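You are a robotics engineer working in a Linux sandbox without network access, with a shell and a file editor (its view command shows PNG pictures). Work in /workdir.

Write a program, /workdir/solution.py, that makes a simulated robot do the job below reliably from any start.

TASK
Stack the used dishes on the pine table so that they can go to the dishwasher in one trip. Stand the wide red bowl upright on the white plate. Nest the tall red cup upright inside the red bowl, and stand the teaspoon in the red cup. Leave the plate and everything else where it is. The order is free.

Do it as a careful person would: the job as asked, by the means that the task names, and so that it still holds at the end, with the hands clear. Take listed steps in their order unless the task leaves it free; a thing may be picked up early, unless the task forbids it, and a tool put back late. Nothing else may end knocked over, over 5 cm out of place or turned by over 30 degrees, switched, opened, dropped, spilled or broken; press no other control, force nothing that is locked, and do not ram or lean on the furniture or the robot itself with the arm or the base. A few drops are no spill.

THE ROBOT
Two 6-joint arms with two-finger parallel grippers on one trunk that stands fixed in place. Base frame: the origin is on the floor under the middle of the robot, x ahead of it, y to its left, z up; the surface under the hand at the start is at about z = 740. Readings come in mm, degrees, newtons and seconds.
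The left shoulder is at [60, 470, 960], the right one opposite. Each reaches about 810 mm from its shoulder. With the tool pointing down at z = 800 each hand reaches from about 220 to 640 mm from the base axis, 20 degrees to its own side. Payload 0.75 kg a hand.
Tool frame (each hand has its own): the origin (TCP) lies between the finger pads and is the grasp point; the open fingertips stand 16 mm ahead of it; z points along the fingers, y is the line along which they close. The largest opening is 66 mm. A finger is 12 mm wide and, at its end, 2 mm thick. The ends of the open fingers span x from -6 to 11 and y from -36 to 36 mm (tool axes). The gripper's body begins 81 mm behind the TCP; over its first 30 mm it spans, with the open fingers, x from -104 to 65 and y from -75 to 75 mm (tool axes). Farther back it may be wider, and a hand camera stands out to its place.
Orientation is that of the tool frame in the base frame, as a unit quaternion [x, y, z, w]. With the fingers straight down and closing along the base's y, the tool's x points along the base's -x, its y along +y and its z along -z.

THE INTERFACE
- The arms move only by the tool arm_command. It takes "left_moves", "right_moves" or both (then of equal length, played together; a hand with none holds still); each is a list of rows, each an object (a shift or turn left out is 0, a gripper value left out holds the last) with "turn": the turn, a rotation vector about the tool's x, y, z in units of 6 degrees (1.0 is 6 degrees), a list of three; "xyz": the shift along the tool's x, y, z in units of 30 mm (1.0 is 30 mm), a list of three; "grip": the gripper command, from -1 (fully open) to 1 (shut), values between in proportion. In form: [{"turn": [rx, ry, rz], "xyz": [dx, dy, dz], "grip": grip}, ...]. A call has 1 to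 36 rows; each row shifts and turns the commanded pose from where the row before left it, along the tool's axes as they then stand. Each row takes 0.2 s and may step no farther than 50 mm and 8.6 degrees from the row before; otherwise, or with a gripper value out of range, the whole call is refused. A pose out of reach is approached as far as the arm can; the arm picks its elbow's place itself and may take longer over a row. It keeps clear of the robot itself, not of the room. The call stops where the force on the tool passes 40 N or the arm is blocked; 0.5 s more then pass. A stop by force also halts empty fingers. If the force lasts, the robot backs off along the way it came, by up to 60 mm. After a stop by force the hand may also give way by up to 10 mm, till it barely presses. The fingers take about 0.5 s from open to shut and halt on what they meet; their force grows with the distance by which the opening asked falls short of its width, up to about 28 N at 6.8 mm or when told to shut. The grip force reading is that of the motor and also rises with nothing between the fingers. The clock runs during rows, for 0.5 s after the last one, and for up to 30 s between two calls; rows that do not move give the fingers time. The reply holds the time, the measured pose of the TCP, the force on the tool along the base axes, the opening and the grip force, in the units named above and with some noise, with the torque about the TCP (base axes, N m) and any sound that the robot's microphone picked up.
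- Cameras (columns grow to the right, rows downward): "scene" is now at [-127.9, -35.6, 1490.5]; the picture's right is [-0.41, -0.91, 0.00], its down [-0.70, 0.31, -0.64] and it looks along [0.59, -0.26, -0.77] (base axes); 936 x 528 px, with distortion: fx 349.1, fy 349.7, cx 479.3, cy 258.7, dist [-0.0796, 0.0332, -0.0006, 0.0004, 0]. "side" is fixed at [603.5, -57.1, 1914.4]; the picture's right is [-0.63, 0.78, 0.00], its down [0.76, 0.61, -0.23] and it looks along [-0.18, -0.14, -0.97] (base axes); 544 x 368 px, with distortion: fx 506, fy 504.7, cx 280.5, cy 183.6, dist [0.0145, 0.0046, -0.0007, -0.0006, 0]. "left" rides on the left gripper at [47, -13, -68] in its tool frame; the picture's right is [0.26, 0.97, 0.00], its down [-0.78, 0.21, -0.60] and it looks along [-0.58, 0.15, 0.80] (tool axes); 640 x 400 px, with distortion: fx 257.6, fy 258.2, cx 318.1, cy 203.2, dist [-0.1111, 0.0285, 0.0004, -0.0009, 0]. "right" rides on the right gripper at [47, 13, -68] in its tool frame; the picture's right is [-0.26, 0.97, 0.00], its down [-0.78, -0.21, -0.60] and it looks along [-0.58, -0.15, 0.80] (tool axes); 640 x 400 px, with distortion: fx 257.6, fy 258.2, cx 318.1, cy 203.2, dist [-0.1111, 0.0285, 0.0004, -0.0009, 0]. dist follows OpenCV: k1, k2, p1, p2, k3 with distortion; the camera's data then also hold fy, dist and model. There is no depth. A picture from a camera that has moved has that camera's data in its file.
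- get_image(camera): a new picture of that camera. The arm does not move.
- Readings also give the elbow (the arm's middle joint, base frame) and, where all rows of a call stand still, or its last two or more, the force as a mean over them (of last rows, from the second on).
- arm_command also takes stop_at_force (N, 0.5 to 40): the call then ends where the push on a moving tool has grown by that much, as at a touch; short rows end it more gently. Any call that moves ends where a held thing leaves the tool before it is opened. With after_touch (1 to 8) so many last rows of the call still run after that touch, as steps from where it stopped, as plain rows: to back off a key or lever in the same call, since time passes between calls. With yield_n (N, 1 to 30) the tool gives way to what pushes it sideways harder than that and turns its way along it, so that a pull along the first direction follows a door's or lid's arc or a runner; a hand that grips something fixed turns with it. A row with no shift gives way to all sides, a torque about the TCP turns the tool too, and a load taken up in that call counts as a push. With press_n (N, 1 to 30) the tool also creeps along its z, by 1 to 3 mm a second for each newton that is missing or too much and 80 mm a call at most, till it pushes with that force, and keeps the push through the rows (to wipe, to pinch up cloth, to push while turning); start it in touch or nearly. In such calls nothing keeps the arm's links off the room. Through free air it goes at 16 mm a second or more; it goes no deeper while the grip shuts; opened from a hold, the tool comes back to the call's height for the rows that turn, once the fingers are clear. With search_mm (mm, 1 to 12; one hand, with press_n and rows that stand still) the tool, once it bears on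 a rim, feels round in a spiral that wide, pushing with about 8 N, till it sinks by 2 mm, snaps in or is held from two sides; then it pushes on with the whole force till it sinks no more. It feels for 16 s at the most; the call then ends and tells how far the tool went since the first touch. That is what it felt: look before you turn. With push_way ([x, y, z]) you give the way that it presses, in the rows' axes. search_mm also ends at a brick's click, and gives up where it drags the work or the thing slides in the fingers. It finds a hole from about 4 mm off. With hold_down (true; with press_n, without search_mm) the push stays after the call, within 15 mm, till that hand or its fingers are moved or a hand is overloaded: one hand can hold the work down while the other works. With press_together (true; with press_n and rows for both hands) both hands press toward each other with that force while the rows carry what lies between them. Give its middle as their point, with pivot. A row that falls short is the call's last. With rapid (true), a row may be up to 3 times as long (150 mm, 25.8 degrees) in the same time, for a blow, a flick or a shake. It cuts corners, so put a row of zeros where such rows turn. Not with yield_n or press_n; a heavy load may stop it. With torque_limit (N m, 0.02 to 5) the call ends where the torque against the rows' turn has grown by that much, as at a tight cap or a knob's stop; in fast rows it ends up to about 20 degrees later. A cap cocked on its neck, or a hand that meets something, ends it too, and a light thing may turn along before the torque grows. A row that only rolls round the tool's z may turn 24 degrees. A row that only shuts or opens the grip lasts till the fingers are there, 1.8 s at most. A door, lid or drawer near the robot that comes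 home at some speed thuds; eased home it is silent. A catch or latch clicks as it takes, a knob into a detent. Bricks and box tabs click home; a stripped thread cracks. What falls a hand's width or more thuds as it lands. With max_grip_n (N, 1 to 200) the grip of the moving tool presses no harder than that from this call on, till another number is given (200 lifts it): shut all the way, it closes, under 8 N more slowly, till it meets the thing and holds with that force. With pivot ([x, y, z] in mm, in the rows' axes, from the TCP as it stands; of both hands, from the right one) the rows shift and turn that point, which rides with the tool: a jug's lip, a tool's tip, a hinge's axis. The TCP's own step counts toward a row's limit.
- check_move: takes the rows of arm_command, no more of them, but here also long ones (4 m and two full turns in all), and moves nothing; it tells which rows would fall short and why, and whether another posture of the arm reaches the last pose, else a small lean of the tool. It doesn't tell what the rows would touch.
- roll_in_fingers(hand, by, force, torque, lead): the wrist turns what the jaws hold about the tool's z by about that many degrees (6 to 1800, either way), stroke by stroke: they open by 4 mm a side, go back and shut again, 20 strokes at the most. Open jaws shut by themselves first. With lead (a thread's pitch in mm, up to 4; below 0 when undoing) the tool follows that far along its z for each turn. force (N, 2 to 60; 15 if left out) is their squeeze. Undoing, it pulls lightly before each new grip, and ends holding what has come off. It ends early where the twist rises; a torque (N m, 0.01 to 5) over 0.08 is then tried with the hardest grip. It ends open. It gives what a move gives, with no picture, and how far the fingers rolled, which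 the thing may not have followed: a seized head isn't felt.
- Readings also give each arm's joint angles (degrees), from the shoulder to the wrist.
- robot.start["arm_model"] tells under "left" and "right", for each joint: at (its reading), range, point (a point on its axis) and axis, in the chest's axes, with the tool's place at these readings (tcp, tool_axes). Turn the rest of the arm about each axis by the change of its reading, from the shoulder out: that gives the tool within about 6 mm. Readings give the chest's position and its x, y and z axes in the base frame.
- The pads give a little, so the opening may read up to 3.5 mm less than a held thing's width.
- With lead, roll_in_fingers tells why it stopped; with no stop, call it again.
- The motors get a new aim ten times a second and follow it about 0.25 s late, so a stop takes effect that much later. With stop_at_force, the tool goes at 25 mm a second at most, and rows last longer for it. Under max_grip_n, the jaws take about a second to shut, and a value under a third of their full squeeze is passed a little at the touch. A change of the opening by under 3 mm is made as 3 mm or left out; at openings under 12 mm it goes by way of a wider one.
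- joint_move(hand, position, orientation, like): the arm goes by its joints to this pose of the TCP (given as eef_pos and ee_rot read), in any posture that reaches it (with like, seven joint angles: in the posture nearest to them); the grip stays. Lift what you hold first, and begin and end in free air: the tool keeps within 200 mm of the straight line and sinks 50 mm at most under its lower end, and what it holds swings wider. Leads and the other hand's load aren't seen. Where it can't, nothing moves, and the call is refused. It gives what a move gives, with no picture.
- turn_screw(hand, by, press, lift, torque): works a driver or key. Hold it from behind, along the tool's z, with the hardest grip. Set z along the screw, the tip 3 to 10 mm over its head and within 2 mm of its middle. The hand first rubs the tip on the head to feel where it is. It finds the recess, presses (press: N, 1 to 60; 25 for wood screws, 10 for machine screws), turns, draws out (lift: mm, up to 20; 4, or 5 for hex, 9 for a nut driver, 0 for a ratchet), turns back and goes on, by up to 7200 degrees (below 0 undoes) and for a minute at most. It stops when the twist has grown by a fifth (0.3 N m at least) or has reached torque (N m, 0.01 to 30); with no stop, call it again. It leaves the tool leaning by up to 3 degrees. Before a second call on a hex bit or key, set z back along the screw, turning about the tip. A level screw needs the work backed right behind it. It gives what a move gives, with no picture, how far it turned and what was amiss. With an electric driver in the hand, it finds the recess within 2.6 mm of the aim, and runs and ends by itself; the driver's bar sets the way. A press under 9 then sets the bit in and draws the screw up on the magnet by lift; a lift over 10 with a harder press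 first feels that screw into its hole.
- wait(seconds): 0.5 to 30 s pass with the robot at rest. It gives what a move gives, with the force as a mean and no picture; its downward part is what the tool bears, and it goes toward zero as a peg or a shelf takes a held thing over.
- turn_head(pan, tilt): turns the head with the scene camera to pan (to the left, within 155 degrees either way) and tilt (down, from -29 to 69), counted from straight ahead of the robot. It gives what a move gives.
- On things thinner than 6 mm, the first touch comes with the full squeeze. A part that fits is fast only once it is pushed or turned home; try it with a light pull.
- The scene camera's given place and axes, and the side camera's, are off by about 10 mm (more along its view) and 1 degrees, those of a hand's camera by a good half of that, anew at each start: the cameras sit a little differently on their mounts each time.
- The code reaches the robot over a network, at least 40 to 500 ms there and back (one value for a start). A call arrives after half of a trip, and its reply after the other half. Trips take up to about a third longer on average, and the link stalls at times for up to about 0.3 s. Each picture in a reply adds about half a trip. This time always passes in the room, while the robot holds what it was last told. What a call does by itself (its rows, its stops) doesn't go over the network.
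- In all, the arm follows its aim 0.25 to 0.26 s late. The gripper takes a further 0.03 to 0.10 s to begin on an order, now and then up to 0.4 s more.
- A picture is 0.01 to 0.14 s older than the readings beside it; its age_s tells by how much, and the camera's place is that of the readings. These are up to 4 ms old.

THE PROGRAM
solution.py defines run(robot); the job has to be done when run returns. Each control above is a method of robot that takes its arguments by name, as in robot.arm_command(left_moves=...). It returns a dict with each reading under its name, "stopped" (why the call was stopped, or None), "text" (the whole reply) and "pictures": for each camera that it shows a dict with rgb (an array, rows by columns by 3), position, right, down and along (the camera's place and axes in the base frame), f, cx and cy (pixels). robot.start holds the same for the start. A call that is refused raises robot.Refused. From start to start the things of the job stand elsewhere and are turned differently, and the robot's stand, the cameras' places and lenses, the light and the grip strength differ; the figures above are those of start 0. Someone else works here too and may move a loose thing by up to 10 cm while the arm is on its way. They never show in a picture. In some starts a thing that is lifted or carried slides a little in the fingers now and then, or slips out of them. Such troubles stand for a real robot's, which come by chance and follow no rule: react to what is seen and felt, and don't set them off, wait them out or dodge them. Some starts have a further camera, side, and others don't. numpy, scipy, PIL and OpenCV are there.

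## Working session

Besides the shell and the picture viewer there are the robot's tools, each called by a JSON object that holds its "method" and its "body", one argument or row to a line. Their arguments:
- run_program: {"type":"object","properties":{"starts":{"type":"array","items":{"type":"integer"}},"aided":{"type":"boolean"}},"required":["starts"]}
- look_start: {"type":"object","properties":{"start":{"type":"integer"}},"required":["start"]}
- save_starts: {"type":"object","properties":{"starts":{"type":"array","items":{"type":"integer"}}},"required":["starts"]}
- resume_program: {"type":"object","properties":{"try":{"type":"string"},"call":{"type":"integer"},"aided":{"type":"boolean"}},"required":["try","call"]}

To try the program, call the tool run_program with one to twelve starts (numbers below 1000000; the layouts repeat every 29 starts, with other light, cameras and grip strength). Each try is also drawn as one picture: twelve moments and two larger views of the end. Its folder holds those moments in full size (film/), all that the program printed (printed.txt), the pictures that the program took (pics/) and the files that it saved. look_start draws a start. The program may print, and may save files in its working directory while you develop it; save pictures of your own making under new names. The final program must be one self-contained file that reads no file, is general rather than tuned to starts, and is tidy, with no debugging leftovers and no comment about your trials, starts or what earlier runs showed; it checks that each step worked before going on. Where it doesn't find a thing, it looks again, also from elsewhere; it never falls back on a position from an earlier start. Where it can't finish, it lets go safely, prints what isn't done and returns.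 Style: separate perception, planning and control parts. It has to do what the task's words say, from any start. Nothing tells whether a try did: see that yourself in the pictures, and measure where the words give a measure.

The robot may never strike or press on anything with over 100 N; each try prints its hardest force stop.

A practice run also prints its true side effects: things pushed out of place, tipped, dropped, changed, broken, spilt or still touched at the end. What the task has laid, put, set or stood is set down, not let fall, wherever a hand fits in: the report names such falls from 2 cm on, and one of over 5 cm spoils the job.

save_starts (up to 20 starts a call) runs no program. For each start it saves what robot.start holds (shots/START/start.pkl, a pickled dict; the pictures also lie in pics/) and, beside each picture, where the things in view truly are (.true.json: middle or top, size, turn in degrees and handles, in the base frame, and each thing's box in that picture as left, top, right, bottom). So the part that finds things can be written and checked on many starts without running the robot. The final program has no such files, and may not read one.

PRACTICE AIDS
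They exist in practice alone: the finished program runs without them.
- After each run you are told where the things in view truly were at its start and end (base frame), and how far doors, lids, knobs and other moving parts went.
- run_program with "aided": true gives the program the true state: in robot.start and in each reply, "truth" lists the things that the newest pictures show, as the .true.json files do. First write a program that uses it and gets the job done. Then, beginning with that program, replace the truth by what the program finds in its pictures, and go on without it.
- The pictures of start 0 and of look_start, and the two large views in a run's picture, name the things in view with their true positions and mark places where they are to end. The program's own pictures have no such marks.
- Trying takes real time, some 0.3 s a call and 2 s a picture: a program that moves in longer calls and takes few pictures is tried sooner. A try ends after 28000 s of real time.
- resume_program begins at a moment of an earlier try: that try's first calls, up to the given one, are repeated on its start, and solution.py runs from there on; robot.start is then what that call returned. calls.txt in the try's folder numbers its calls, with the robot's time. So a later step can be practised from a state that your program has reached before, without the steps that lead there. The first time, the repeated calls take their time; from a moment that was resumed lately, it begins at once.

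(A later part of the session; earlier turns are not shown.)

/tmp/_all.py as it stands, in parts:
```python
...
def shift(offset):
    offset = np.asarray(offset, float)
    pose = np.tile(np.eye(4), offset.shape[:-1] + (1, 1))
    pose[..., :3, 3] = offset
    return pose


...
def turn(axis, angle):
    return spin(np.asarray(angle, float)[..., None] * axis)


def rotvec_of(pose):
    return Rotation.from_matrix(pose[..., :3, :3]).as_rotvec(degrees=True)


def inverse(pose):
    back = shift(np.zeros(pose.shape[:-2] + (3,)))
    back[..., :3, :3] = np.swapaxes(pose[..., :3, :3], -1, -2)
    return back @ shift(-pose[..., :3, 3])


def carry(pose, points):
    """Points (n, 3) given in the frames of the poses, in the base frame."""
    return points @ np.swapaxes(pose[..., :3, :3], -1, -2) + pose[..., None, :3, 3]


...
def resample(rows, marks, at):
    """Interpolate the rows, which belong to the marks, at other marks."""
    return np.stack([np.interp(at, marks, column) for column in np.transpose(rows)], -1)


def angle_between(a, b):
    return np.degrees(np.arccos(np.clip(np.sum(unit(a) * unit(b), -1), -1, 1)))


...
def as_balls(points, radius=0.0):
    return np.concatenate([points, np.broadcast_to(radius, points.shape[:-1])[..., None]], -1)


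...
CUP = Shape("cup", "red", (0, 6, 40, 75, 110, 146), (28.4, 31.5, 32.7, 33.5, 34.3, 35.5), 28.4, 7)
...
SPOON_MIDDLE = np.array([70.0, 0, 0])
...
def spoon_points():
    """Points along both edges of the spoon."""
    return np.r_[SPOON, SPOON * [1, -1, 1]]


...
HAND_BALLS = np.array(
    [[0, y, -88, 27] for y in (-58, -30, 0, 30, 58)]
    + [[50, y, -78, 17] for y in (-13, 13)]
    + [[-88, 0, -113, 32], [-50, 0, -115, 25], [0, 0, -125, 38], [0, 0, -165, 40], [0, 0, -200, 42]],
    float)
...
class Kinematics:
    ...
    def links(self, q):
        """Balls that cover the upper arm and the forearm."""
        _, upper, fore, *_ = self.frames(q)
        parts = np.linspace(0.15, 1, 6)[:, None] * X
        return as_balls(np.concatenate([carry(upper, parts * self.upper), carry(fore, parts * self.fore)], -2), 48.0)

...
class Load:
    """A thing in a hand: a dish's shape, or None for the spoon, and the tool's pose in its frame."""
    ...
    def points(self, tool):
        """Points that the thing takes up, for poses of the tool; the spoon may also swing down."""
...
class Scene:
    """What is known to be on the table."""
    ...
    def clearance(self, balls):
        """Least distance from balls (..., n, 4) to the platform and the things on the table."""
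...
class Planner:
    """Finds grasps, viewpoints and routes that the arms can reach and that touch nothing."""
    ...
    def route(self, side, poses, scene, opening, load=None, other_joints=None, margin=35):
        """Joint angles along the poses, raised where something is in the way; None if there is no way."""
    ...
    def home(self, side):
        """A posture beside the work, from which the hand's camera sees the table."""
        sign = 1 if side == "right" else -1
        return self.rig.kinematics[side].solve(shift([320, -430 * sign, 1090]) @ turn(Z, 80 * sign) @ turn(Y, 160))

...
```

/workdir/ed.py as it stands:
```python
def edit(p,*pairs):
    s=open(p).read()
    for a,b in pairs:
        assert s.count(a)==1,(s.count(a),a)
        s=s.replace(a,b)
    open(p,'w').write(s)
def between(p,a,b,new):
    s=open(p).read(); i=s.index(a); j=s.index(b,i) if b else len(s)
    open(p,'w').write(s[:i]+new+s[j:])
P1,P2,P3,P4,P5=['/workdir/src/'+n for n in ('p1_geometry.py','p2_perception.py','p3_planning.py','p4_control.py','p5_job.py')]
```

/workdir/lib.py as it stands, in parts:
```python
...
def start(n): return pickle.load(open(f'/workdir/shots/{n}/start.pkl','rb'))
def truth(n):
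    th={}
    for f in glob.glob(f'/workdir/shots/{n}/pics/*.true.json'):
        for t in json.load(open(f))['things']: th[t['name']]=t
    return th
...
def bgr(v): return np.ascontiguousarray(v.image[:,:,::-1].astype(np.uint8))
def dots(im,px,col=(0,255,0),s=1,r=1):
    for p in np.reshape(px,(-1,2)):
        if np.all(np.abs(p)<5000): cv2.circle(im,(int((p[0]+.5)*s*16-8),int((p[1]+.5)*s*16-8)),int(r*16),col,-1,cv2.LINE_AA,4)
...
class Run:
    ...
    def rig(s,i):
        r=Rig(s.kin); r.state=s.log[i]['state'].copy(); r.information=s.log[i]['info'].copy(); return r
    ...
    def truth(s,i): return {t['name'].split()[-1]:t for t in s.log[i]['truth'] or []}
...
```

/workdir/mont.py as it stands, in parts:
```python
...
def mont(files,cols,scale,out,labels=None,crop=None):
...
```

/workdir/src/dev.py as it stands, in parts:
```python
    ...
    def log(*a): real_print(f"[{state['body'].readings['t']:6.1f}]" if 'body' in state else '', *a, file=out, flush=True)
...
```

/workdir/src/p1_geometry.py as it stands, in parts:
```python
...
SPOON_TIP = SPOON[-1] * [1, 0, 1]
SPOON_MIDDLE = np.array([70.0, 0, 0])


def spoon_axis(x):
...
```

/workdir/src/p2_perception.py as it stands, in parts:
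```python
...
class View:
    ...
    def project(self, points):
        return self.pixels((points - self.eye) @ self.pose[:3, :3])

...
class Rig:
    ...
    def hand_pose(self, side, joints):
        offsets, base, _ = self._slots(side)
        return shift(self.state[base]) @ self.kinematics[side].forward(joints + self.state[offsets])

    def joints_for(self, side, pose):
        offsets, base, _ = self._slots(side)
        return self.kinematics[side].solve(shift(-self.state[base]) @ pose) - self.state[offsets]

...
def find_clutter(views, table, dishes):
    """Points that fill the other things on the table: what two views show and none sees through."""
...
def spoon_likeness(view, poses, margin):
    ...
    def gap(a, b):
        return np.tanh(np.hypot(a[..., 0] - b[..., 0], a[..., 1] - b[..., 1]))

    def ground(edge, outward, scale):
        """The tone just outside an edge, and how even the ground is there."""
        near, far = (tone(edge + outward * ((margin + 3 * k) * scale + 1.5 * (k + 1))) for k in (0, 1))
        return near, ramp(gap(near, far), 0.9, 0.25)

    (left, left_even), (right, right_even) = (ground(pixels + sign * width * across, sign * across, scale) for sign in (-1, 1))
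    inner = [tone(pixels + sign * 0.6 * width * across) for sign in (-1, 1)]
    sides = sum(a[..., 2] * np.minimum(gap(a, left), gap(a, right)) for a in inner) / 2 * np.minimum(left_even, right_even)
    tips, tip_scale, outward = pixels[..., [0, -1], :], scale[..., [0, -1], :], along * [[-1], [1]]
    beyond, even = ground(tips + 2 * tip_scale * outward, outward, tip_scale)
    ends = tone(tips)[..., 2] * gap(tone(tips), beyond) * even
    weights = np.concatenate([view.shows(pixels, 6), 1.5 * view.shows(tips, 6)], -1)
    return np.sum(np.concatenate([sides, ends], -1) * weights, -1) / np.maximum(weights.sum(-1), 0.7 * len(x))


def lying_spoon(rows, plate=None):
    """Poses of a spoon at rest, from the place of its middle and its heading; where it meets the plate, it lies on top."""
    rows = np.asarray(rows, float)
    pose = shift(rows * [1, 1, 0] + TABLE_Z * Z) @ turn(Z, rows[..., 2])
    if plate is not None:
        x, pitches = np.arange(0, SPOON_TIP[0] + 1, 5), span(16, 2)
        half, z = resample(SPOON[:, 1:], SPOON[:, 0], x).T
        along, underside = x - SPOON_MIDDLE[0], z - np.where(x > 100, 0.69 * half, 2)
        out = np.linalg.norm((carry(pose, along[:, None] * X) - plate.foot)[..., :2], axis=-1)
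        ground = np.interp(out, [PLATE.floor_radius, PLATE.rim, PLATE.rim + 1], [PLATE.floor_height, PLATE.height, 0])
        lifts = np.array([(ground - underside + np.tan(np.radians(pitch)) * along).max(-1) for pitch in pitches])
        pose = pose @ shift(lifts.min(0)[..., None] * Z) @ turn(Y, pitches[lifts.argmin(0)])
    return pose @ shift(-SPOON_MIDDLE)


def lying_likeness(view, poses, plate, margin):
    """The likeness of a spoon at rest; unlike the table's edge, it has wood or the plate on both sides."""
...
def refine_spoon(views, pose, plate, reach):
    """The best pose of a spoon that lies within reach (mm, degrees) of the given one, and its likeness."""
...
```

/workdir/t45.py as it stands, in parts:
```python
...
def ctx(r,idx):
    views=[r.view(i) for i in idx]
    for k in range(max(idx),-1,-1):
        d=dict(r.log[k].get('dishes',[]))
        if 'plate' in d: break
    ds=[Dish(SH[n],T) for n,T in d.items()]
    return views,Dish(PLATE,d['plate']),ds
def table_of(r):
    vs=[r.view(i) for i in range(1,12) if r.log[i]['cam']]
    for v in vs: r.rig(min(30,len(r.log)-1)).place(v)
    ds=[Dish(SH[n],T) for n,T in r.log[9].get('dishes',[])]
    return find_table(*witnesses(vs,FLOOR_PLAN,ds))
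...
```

```bash
cd /workdir && cat > t46.py <<'E'
from t45 import *
r=Run('032_start119'); ims=[]
for i in (83,84,85,93,94,95):
    views,plate,ds=ctx(r,[i]); v=views[0]; t=r.truth(i)['teaspoon']
    T=lying_spoon([t['centre'][0]-3.5,t['centre'][1]+2.5,t['yaw']],plate); F,s=refine_spoon(views,T,plate,21)
    print(i,lying_likeness(v,T,plate,.7),angle_between(T[:3,0],Z)-90,refine_spoon(views,T,plate,3)[1],s)
    sc=2 if i not in(83,93) else 4; im=cv2.resize(bgr(v),None,fx=sc,fy=sc,interpolation=cv2.INTER_CUBIC)
    dots(im,v.project(carry(T,spoon_points())),(0,255,0),sc,1.2); dots(im,v.project(carry(F,spoon_points())),(255,0,255),sc,1.2)
    c=((v.project(carry(T,SPOON_MIDDLE[None])[0])+.5)*sc).astype(int)+1000; im=cv2.copyMakeBorder(im,1000,1000,1000,1000,0)
    ims.append(im[c[1]-300:c[1]+300,c[0]-300:c[0]+300])
mont(ims,3,1,'v/a.png',list('abcdef'))
E
python3 t46.py
```

```text
83 0.08254409818940917 -8.0 0.5569576641296684 0.5676165686195931
84 0.0941525503913773 -8.0 0.35682697928681667 0.3934251109384141
85 0.06445768119481 -8.0 0.35235592861698267 0.4505617965240868
93 0.02543368986565031 -8.0 0.5527415000743708 0.5537688367267598
94 0.13440488159818698 -8.0 0.3994508914562852 0.4681411341149756
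95 0.10441839285752146 -8.0 0.3267226232181689 0.4334725257085294
```

View /workdir/v/a.png

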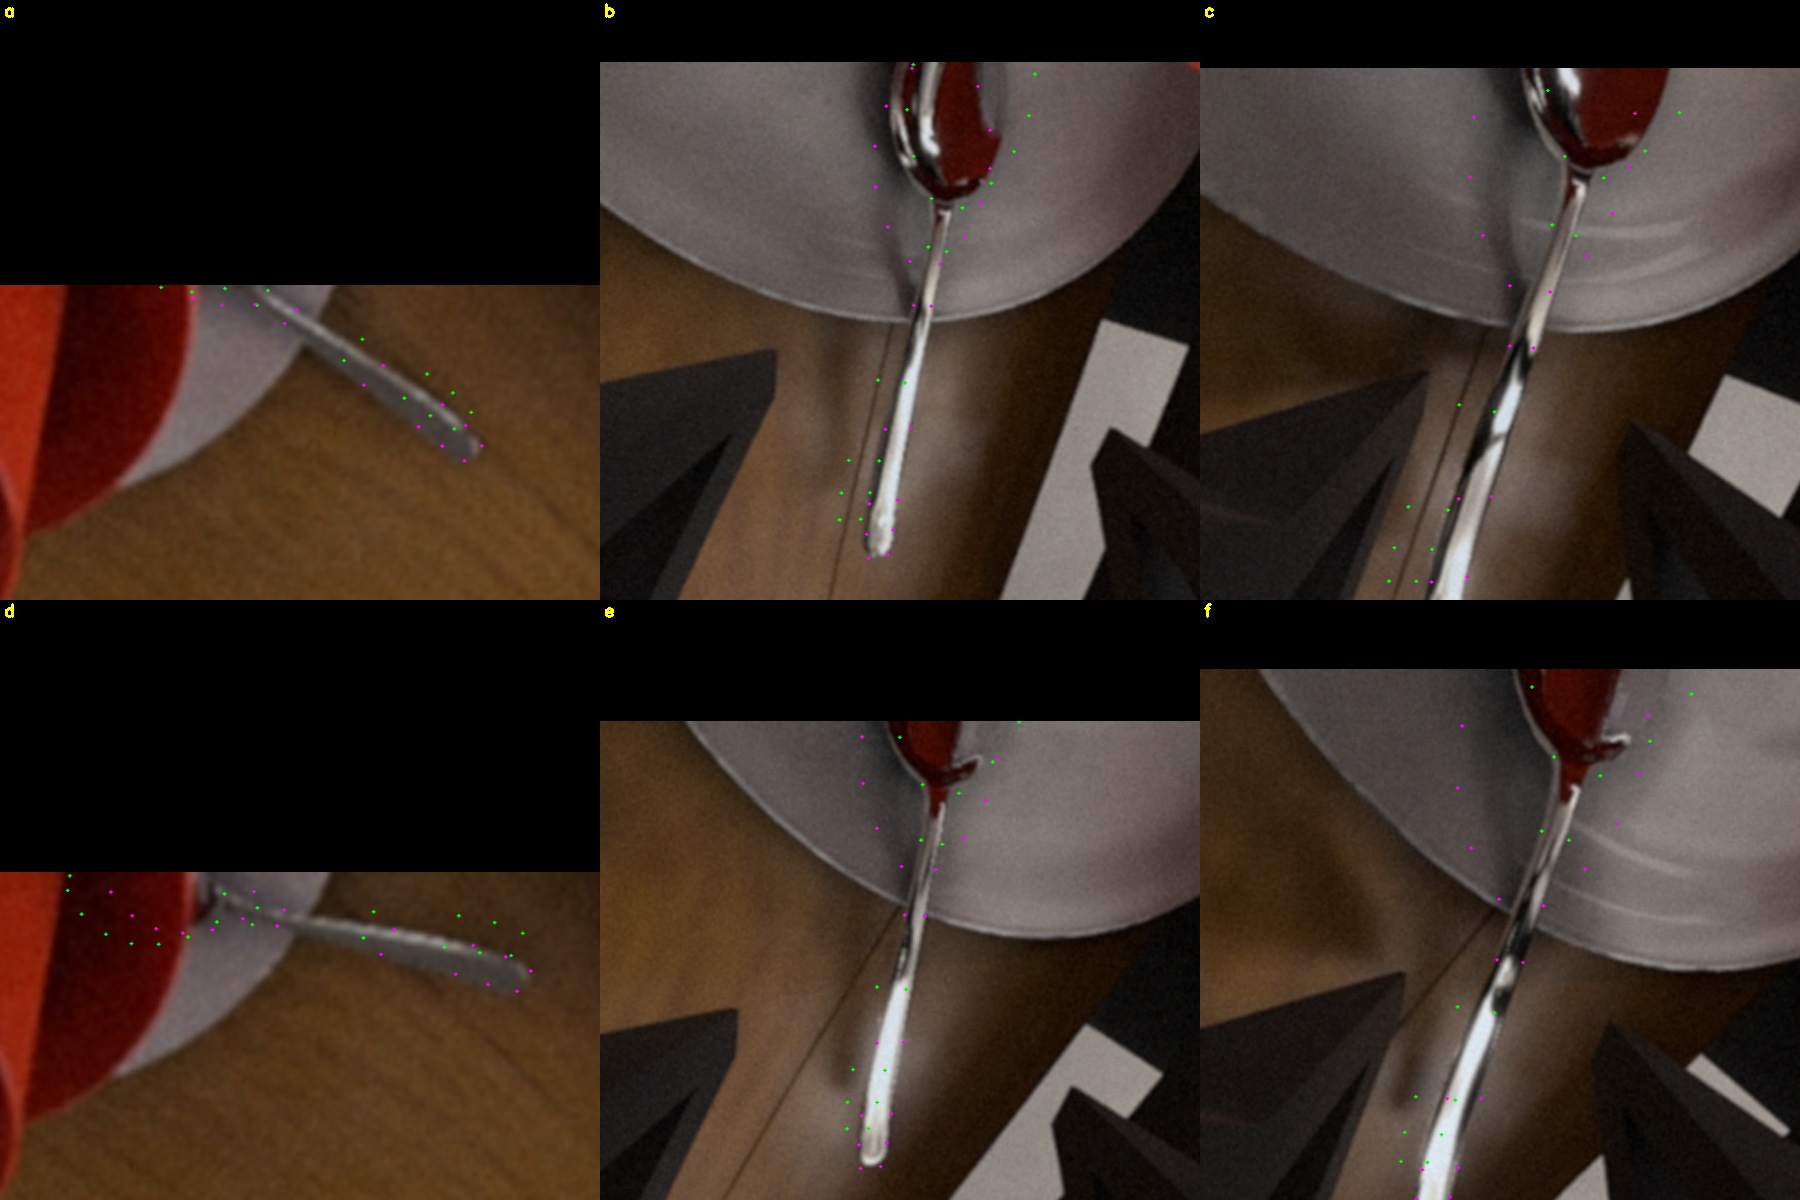

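```bash
cd /workdir && python3 - <<'E'
from ed import *
edit(P2,("""    sides = sum(a[..., 2] * np.minimum(gap(a, left), gap(a, right)) for a in inner) / 2 * np.minimum(left_even, right_even)
""","""    on_grey = left[..., 2] * right[..., 2]  # there it stands out even where it mirrors a red dish
    sides = sum(np.maximum(a[..., 2], on_grey) * np.minimum(gap(a, left), gap(a, right)) for a in inner) / 2
    sides *= np.minimum(left_even, right_even)
"""),
("""        lifts = np.array([(ground - underside + np.tan(np.radians(pitch)) * along).max(-1) for pitch in pitches])
        pose = pose @ shift(lifts.min(0)[..., None] * Z) @ turn(Y, pitches[lifts.argmin(0)])
""","""        lifts = np.stack([(ground - underside + np.radians(pitch) * along).max(-1) for pitch in pitches], -1)
        lowest = np.argmin(lifts - np.radians(pitches) * (SPOON_BALANCE - SPOON_MIDDLE[0]), -1)
        pose = pose @ shift(np.take_along_axis(lifts, lowest[..., None], -1) * Z) @ turn(Y, pitches[lowest])
"""))
edit(P1,("SPOON_MIDDLE = np.array([70.0, 0, 0])\n","SPOON_MIDDLE = np.array([70.0, 0, 0])\nSPOON_BALANCE = 79.0  # x of its centre of mass\n"))
E
python3 t45.py 0 1 032_start119 | tail -9; python3 t46.py
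```

```text
032_start119 [75] old 0.61 [-6.8  1.   0. ] new 0.62 [-6.6  1.   0. ] yaw 21/20.0 pitch 0 T13 rev 0.29 0.1s
032_start119 [76, 77, 78] old 0.45 [492.  153.3 -12. ] new 0.56 [-5.5 -0.3 -0.3] yaw -87/-87.0 pitch 6 T7  0.6s
032_start119 [76, 77, 78, 83] old 0.81 [  0.3  14.8 -12. ] new 0.93 [-3.2  3.9 -1.1] yaw -87/-87.0 pitch 4 T7  1.0s
032_start119 [84] old 0.35 [-11.5  18.1 -12. ] new 0.50 [-5.9 16.4 -3.2] yaw -79/-87.0 pitch -6 T7 rev 0.34 0.1s
032_start119 [85] old 0.38 [-12.   21.1 -12. ] new 0.43 [-8.1 17.9 -5. ] yaw -78/-87.0 pitch -4 T7 rev 0.33 0.1s
032_start119 [86, 87, 88] old 0.45 [497.8 139.6 -12. ] new 0.64 [-3.9  2.6 -0.4] yaw -65/-65.0 pitch 6 T9  0.7s
032_start119 [86, 87, 88, 93] old 0.67 [ -8.   24.7 -12. ] new 0.94 [-4.3  7.2 -1.2] yaw -67/-65.0 pitch 4 T9  0.9s
032_start119 [94] old 0.45 [-14.3  15.4 -12. ] new 0.47 [-10.8  14.3  -5. ] yaw -61/-65.0 pitch -4 T9 rev 0.35 0.1s
032_start119 [95] old 0.44 [-18.   22.2 -12. ] new 0.44 [-14.6  22.5  -3.2] yaw -59/-65.0 pitch -6 T9 rev 0.30 0.1s
83 0.39015331369896633 4.0 0.518917917160516 0.5674917350883906
84 0.18451554011157217 4.0 0.48385246371736335 0.48385246371736335
85 0.1444330602612985 4.0 0.4902342495530151 0.4901990914831356
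93 0.13801771803418003 4.0 0.49191287328554817 0.5538134125735215
94 0.25923115671341773 4.0 0.41328127363742695 0.41328127363742695
95 0.16639719954720608 4.0 0.42115310270611833 0.414397385062241
```

View /workdir/v/a.png

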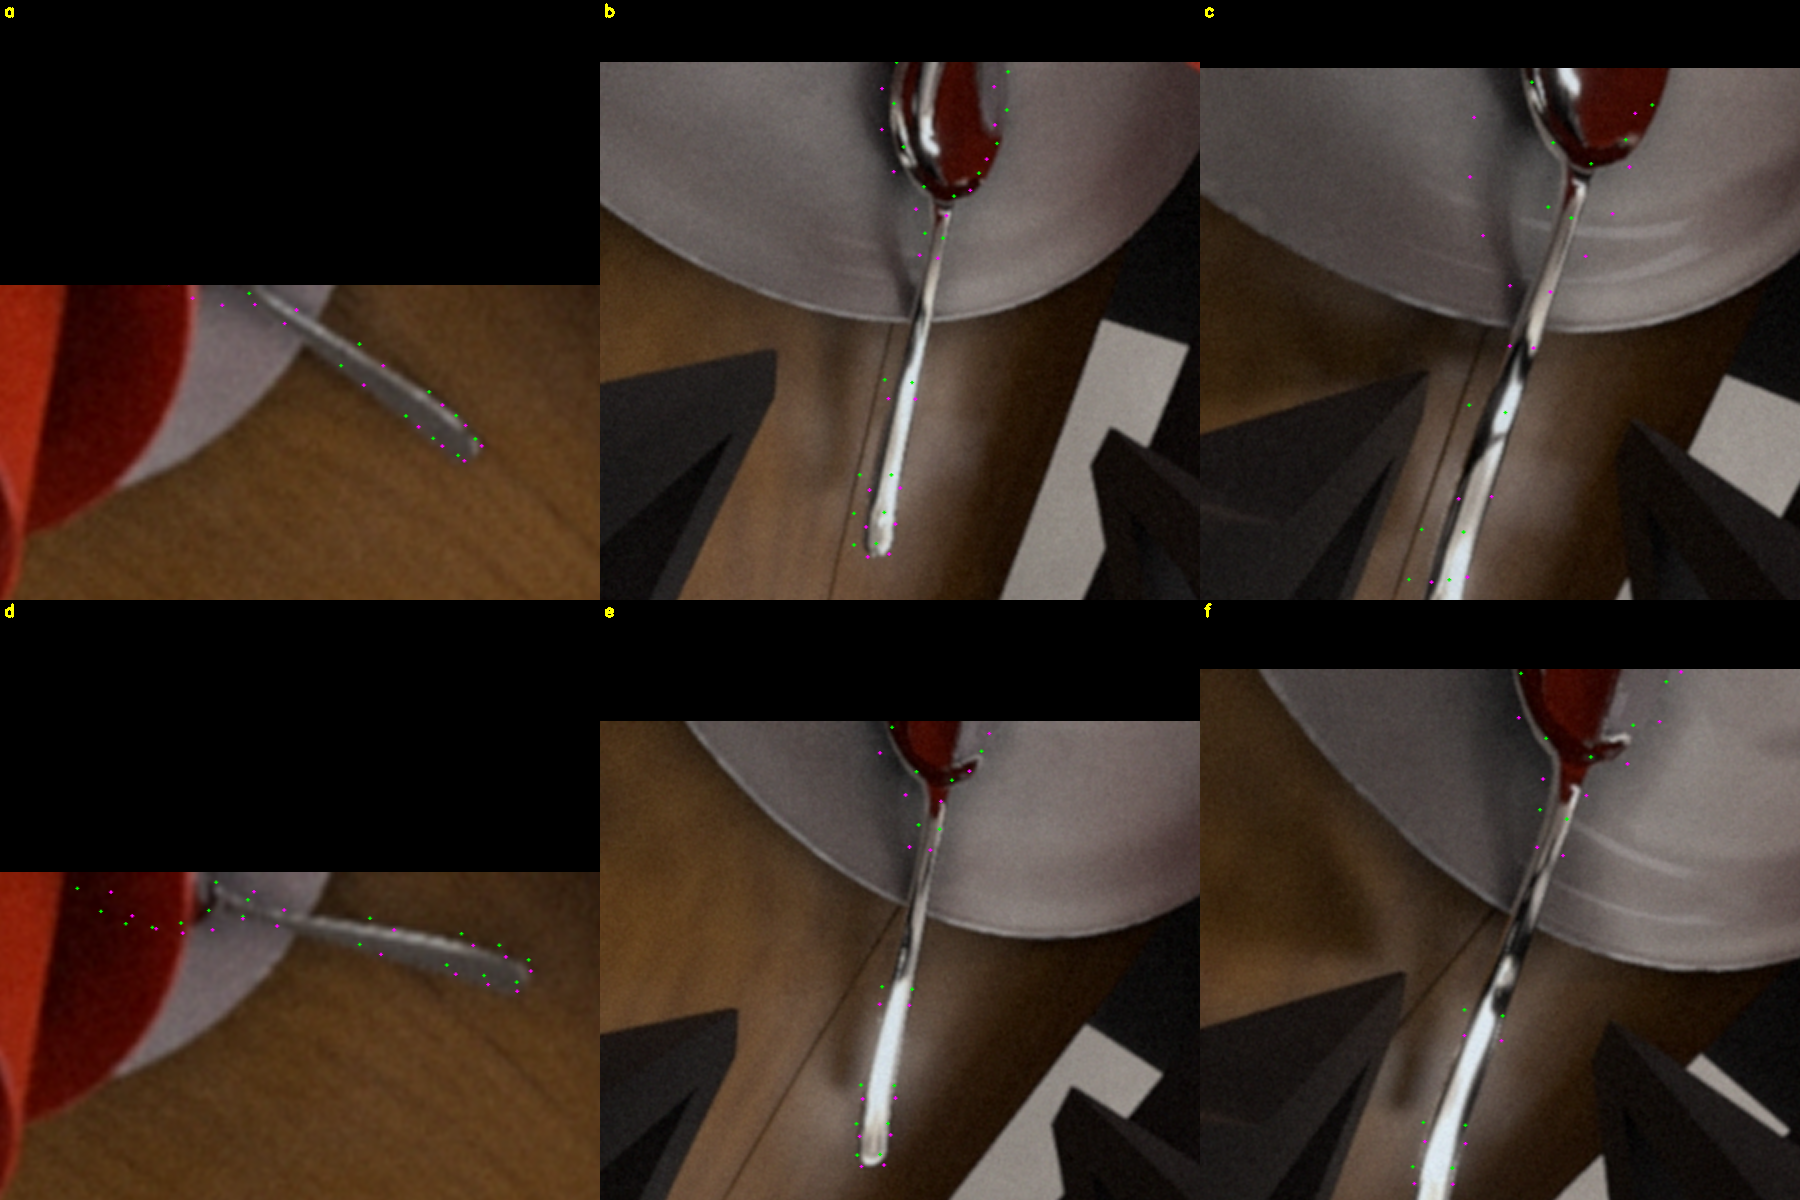

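```bash
cd /workdir && cat > solution.py <<'E'
def run(robot):
    r = robot.get_image(camera="scene")
    print([(t["name"], t["centre"], t["tilt"]) for t in r["truth"]])
    print(robot.start["left_eef_pos"], robot.start["left_joint angles"])
E
grep -n -B1 -A1 -E " 33[0-2]\.[0-9] s" runs/032_start119/calls.txt
```

```text
250-250 329.3 s arm_command
251:251 330.2 s joint_move
252:252 332.0 s arm_command
253:253 332.2 s get_image
254:254 332.4 s get_image
255:255 332.7 s get_image
256-256 337.7 s arm_command
```

{"method": "resume_program", "body": {
  "try": "032_start119",
  "call": 308,
  "aided": true
}}

```text
start 119: the program crashed; ended at 436 s after 1 calls; force stops 0; side effects: table spoon is still touched; picture: runs/033_start119/film.png
truly, at the start (base frame, mm): red bowl middle [587.0, 52.0, 785.0], turned 122.0 degrees; side plate middle [287.0, 4.0, 750.0], turned -162.0 degrees; red cup middle [497.0, -200.0, 813.0], turned 109.0 degrees; teaspoon middle [319.0, 227.0, 747.0], turned -10.0 degrees
truly, at the end (base frame, mm): red bowl middle [289.0, -1.0, 791.0], turned 77.0 degrees; side plate middle [287.0, 4.0, 750.0], turned -162.0 degrees; red cup middle [289.0, -1.0, 840.0], turned 106.0 degrees; teaspoon middle [263.0, 106.0, 793.0], turned -58.0 degrees; sponge middle [655.0, 260.0, 756.0]
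Traceback (most recent call last):
  File "solution.py", line 3, in run
    print([(t["name"], t["centre"], t["tilt"]) for t in r["truth"]])
                                    ~^^^^^^^^
KeyError: 'tilt'
```

```bash
cd /workdir && cat > t47.py <<'E'
from t45 import *
r=Run('032_start119'); views,plate,ds=ctx(r,[86,87,88]); rig=r.rig(95); P=Planner(rig)
sc=Scene({d.shape:d for d in ds}); sc.clutter=find_clutter(views,table_of(r),ds)
T=rig.hand_pose('left',r.log[95]['q']['left']); T[:3,3]=[244.3,134.7,806.8]
q0=rig.joints_for('left',T); q1=r.log[96]['q']['left']; L=Load('left',None,r.log[96]['grip'])
print(q0,q1,{s.name:d.foot for s,d in sc.dishes.items()})
for margin,vias in product((45,25,3),([],[P.home('left')])):
    corners=np.array([q0,*vias,q1]); j=resample(corners,np.linspace(0,1,len(corners)),np.linspace(0,1,41))
    path=P.route('left',rig.hand_pose('left',j),sc,3.8,L,r.log[96]['q']['right'],margin)
    print(margin,len(vias),path is not None)
    if path is not None:
        tools=rig.hand_pose('left',path); sh=np.linalg.norm(np.diff(tools[:,:3,3],axis=0),axis=1); tu=np.linalg.norm(rotvec_of(inverse(tools[:-1])@tools[1:]),axis=1); print('T',np.maximum(sh,5*tu).sum()/100)
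        only=Scene({CUP:sc.dishes[CUP]})
        for q,t in zip(path,tools):
            print(q,t[:3,3],'hand',round(float(only.clearance(as_balls(carry(t,HAND_BALLS[:,:3]),HAND_BALLS[:,3])))),'spoon',round(float(only.clearance(as_balls(L.points(t))))),'links',round(float(only.clearance(rig.kinematics['left'].links(q)))))
        break
E
python3 t47.py
```

```text
[ 52.1  21.2 116.9  28.4  39.4 150.5] [  35.4   36.    86.2   93.2   37.9 -150.8] {'plate': array([283.2,   6.8, 740. ]), 'bowl': array([283.1,   2.3, 747.4]), 'cup': array([282.8,   2.8, 767.1])}
45 0 True
T 15.064147551988622
[ 52.1  21.2 116.9  28.4  39.4 150.5] [244.3 134.7 806.8] hand 44 spoon 19 links 118
[ 52.1  18.4 116.4  26.7  42.4 152.8] [244.3 134.7 826.8] hand 52 spoon 19 links 119
[ 52.1  15.7 115.6  25.2  45.6 154.8] [244.3 134.7 846.8] hand 54 spoon 19 links 120
[ 52.1  13.2 114.5  23.9  48.8 156.7] [244.3 134.7 866.8] hand 61 spoon 25 links 121
[ 52.1  11.  113.2  22.8  52.2 158.4] [244.3 134.7 886.8] hand 72 spoon 25 links 122
[ 52.1   8.9 111.6  21.9  55.6 160. ] [244.3 134.7 906.8] hand 86 spoon 25 links 122
[ 52.1   7.1 109.8  21.1  59.  161.5] [244.3 134.7 926.8] hand 102 spoon 25 links 123
[ 52.1   5.4 107.7  20.4  62.5 162.9] [244.3 134.7 946.8] hand 119 spoon 34 links 123
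[ 52.1   4.  105.5  19.8  65.9 164.2] [244.3 134.7 966.8] hand 136 spoon 50 links 123
[ 51.7   4.6 104.7  21.   65.5 157.4] [247.9 129.5 968.4] hand 135 spoon 51 links 123
[ 51.3   5.1 103.9  22.1  65.  150.6] [251.7 124.3 970. ] hand 136 spoon 55 links 123
[ 50.9   5.7 103.1  23.2  64.6 143.8] [255.6 119.2 971.7] hand 137 spoon 59 links 123
[ 50.5   6.2 102.3  24.3  64.1 137. ] [259.7 114.1 973.5] hand 138 spoon 64 links 123
[ 50.    6.8 101.6  25.4  63.6 130.2] [263.9 109.1 975.4] hand 140 spoon 68 links 123
[ 49.6   7.3 100.8  26.5  63.1 123.4] [268.2 104.2 977.4] hand 143 spoon 71 links 123
[ 49.2   7.8 100.   27.6  62.6 116.5] [272.7  99.3 979.5] hand 144 spoon 74 links 122
[ 48.8   8.4  99.2  28.7  62.1 109.7] [277.4  94.6 981.7] hand 144 spoon 74 links 122
[ 48.4  10.1 100.7  30.8  58.5 100.8] [282.1  89.9 963.9] hand 127 spoon 58 links 122
[ 48.   10.7 100.   32.   58.   93.9] [287.1  85.3 966.2] hand 128 spoon 57 links 122
[47.5 11.2 99.2 33.2 57.6 86.9] [292.1  80.8 968.6] hand 130 spoon 55 links 122
[47.1 11.7 98.4 34.3 57.1 80. ] [297.3  76.4 971.1] hand 131 spoon 55 links 121
[46.7 12.2 97.6 35.5 56.6 73. ] [302.6  72.1 973.7] hand 131 spoon 55 links 121
[46.3 12.7 96.8 36.7 56.1 66.1] [308.1  67.9 976.4] hand 132 spoon 55 links 121
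[45.9 13.2 96.  37.9 55.6 59.1] [313.7  63.9 979.1] hand 133 spoon 57 links 121
[45.4 13.7 95.2 39.  55.1 52.1] [319.4  59.9 981.9] hand 133 spoon 59 links 121
[45.  14.2 94.4 40.2 54.6 45.1] [325.2  56.1 984.8] hand 134 spoon 61 links 121
[44.6 14.7 93.6 41.4 54.1 38.1] [331.1  52.5 987.8] hand 135 spoon 62 links 120
[44.2 15.2 92.8 42.6 53.6 31.1] [337.2  48.9 990.8] hand 136 spoon 62 links 120
[43.8 15.7 92.  43.8 53.1 24. ] [343.3  45.6 994. ] hand 136 spoon 60 links 120
[43.4 16.2 91.2 44.9 52.6 17. ] [349.6  42.3 997.1] hand 136 spoon 59 links 120
[42.9 16.7 90.4 46.1 52.  10. ] [ 356.    39.3 1000.4] hand 135 spoon 58 links 120
[42.5 17.2 89.6 47.3 51.5  2.9] [ 362.5   36.3 1003.7] hand 135 spoon 57 links 119
[42.1 17.7 88.7 48.5 51.  -4.1] [ 369.    33.6 1007.1] hand 136 spoon 56 links 119
[ 41.7  18.2  87.9  49.7  50.4 -11.2] [ 375.7   31.  1010.6] hand 137 spoon 56 links 119
[ 41.3  18.7  87.1  50.9  49.9 -18.3] [ 382.5   28.6 1014.1] hand 138 spoon 56 links 119
[ 40.8  19.2  86.3  52.1  49.4 -25.4] [ 389.3   26.4 1017.6] hand 141 spoon 58 links 119
[ 40.4  19.7  85.5  53.3  48.8 -32.5] [ 396.2   24.3 1021.3] hand 143 spoon 62 links 118
[ 40.   20.2  84.7  54.5  48.3 -39.6] [ 403.2   22.4 1025. ] hand 145 spoon 68 links 118
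[ 39.6  20.6  83.8  55.7  47.7 -46.7] [ 410.3   20.7 1028.7] hand 148 spoon 77 links 118
[ 39.2  22.2  85.3  59.6  45.3 -57.6] [ 417.4   19.2 1012.5] hand 136 spoon 77 links 117
[ 38.7  22.7  84.4  60.9  44.8 -64.9] [ 424.6   17.9 1016.3] hand 141 spoon 90 links 117
[ 38.3  23.2  83.6  62.2  44.3 -72.1] [ 431.8   16.8 1020.2] hand 147 spoon 103 links 117
[ 37.9  23.6  82.8  63.5  43.8 -79.3] [ 439.1   15.8 1024.1] hand 153 spoon 116 links 117
[ 37.5  25.3  84.   68.   42.  -90.9] [ 446.5   15.1 1008.1] hand 136 spoon 124 links 116
[ 37.1  25.8  83.2  69.4  41.5 -98.2] [ 453.8   14.6 1012.1] hand 137 spoon 138 links 116
[  36.7   26.2   82.4   70.8   41.1 -105.6] [ 461.3   14.3 1016.1] hand 139 spoon 153 links 116
[  36.2   26.7   81.6   72.3   40.7 -112.9] [ 468.7   14.1 1020.2] hand 141 spoon 167 links 115
[  35.8   28.5   82.5   77.3   39.4 -125. ] [ 476.2   14.2 1004.3] hand 131 spoon 175 links 114
[  35.4   28.9   81.7   78.8   39.  -132.4] [ 483.7   14.5 1008.4] hand 136 spoon 181 links 114
[  35.4   30.4   83.3   82.5   38.4 -137.1] [483.7  14.5 988.4] hand 125 spoon 169 links 113
[  35.4   32.1   84.5   86.1   38.1 -141.8] [483.7  14.5 968.4] hand 116 spoon 158 links 112
[  35.4   34.    85.5   89.7   37.9 -146.4] [483.7  14.5 948.4] hand 109 spoon 148 links 111
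[  35.4   36.    86.2   93.2   37.9 -150.8] [483.7  14.5 928.4] hand 105 spoon 140 links 110
```

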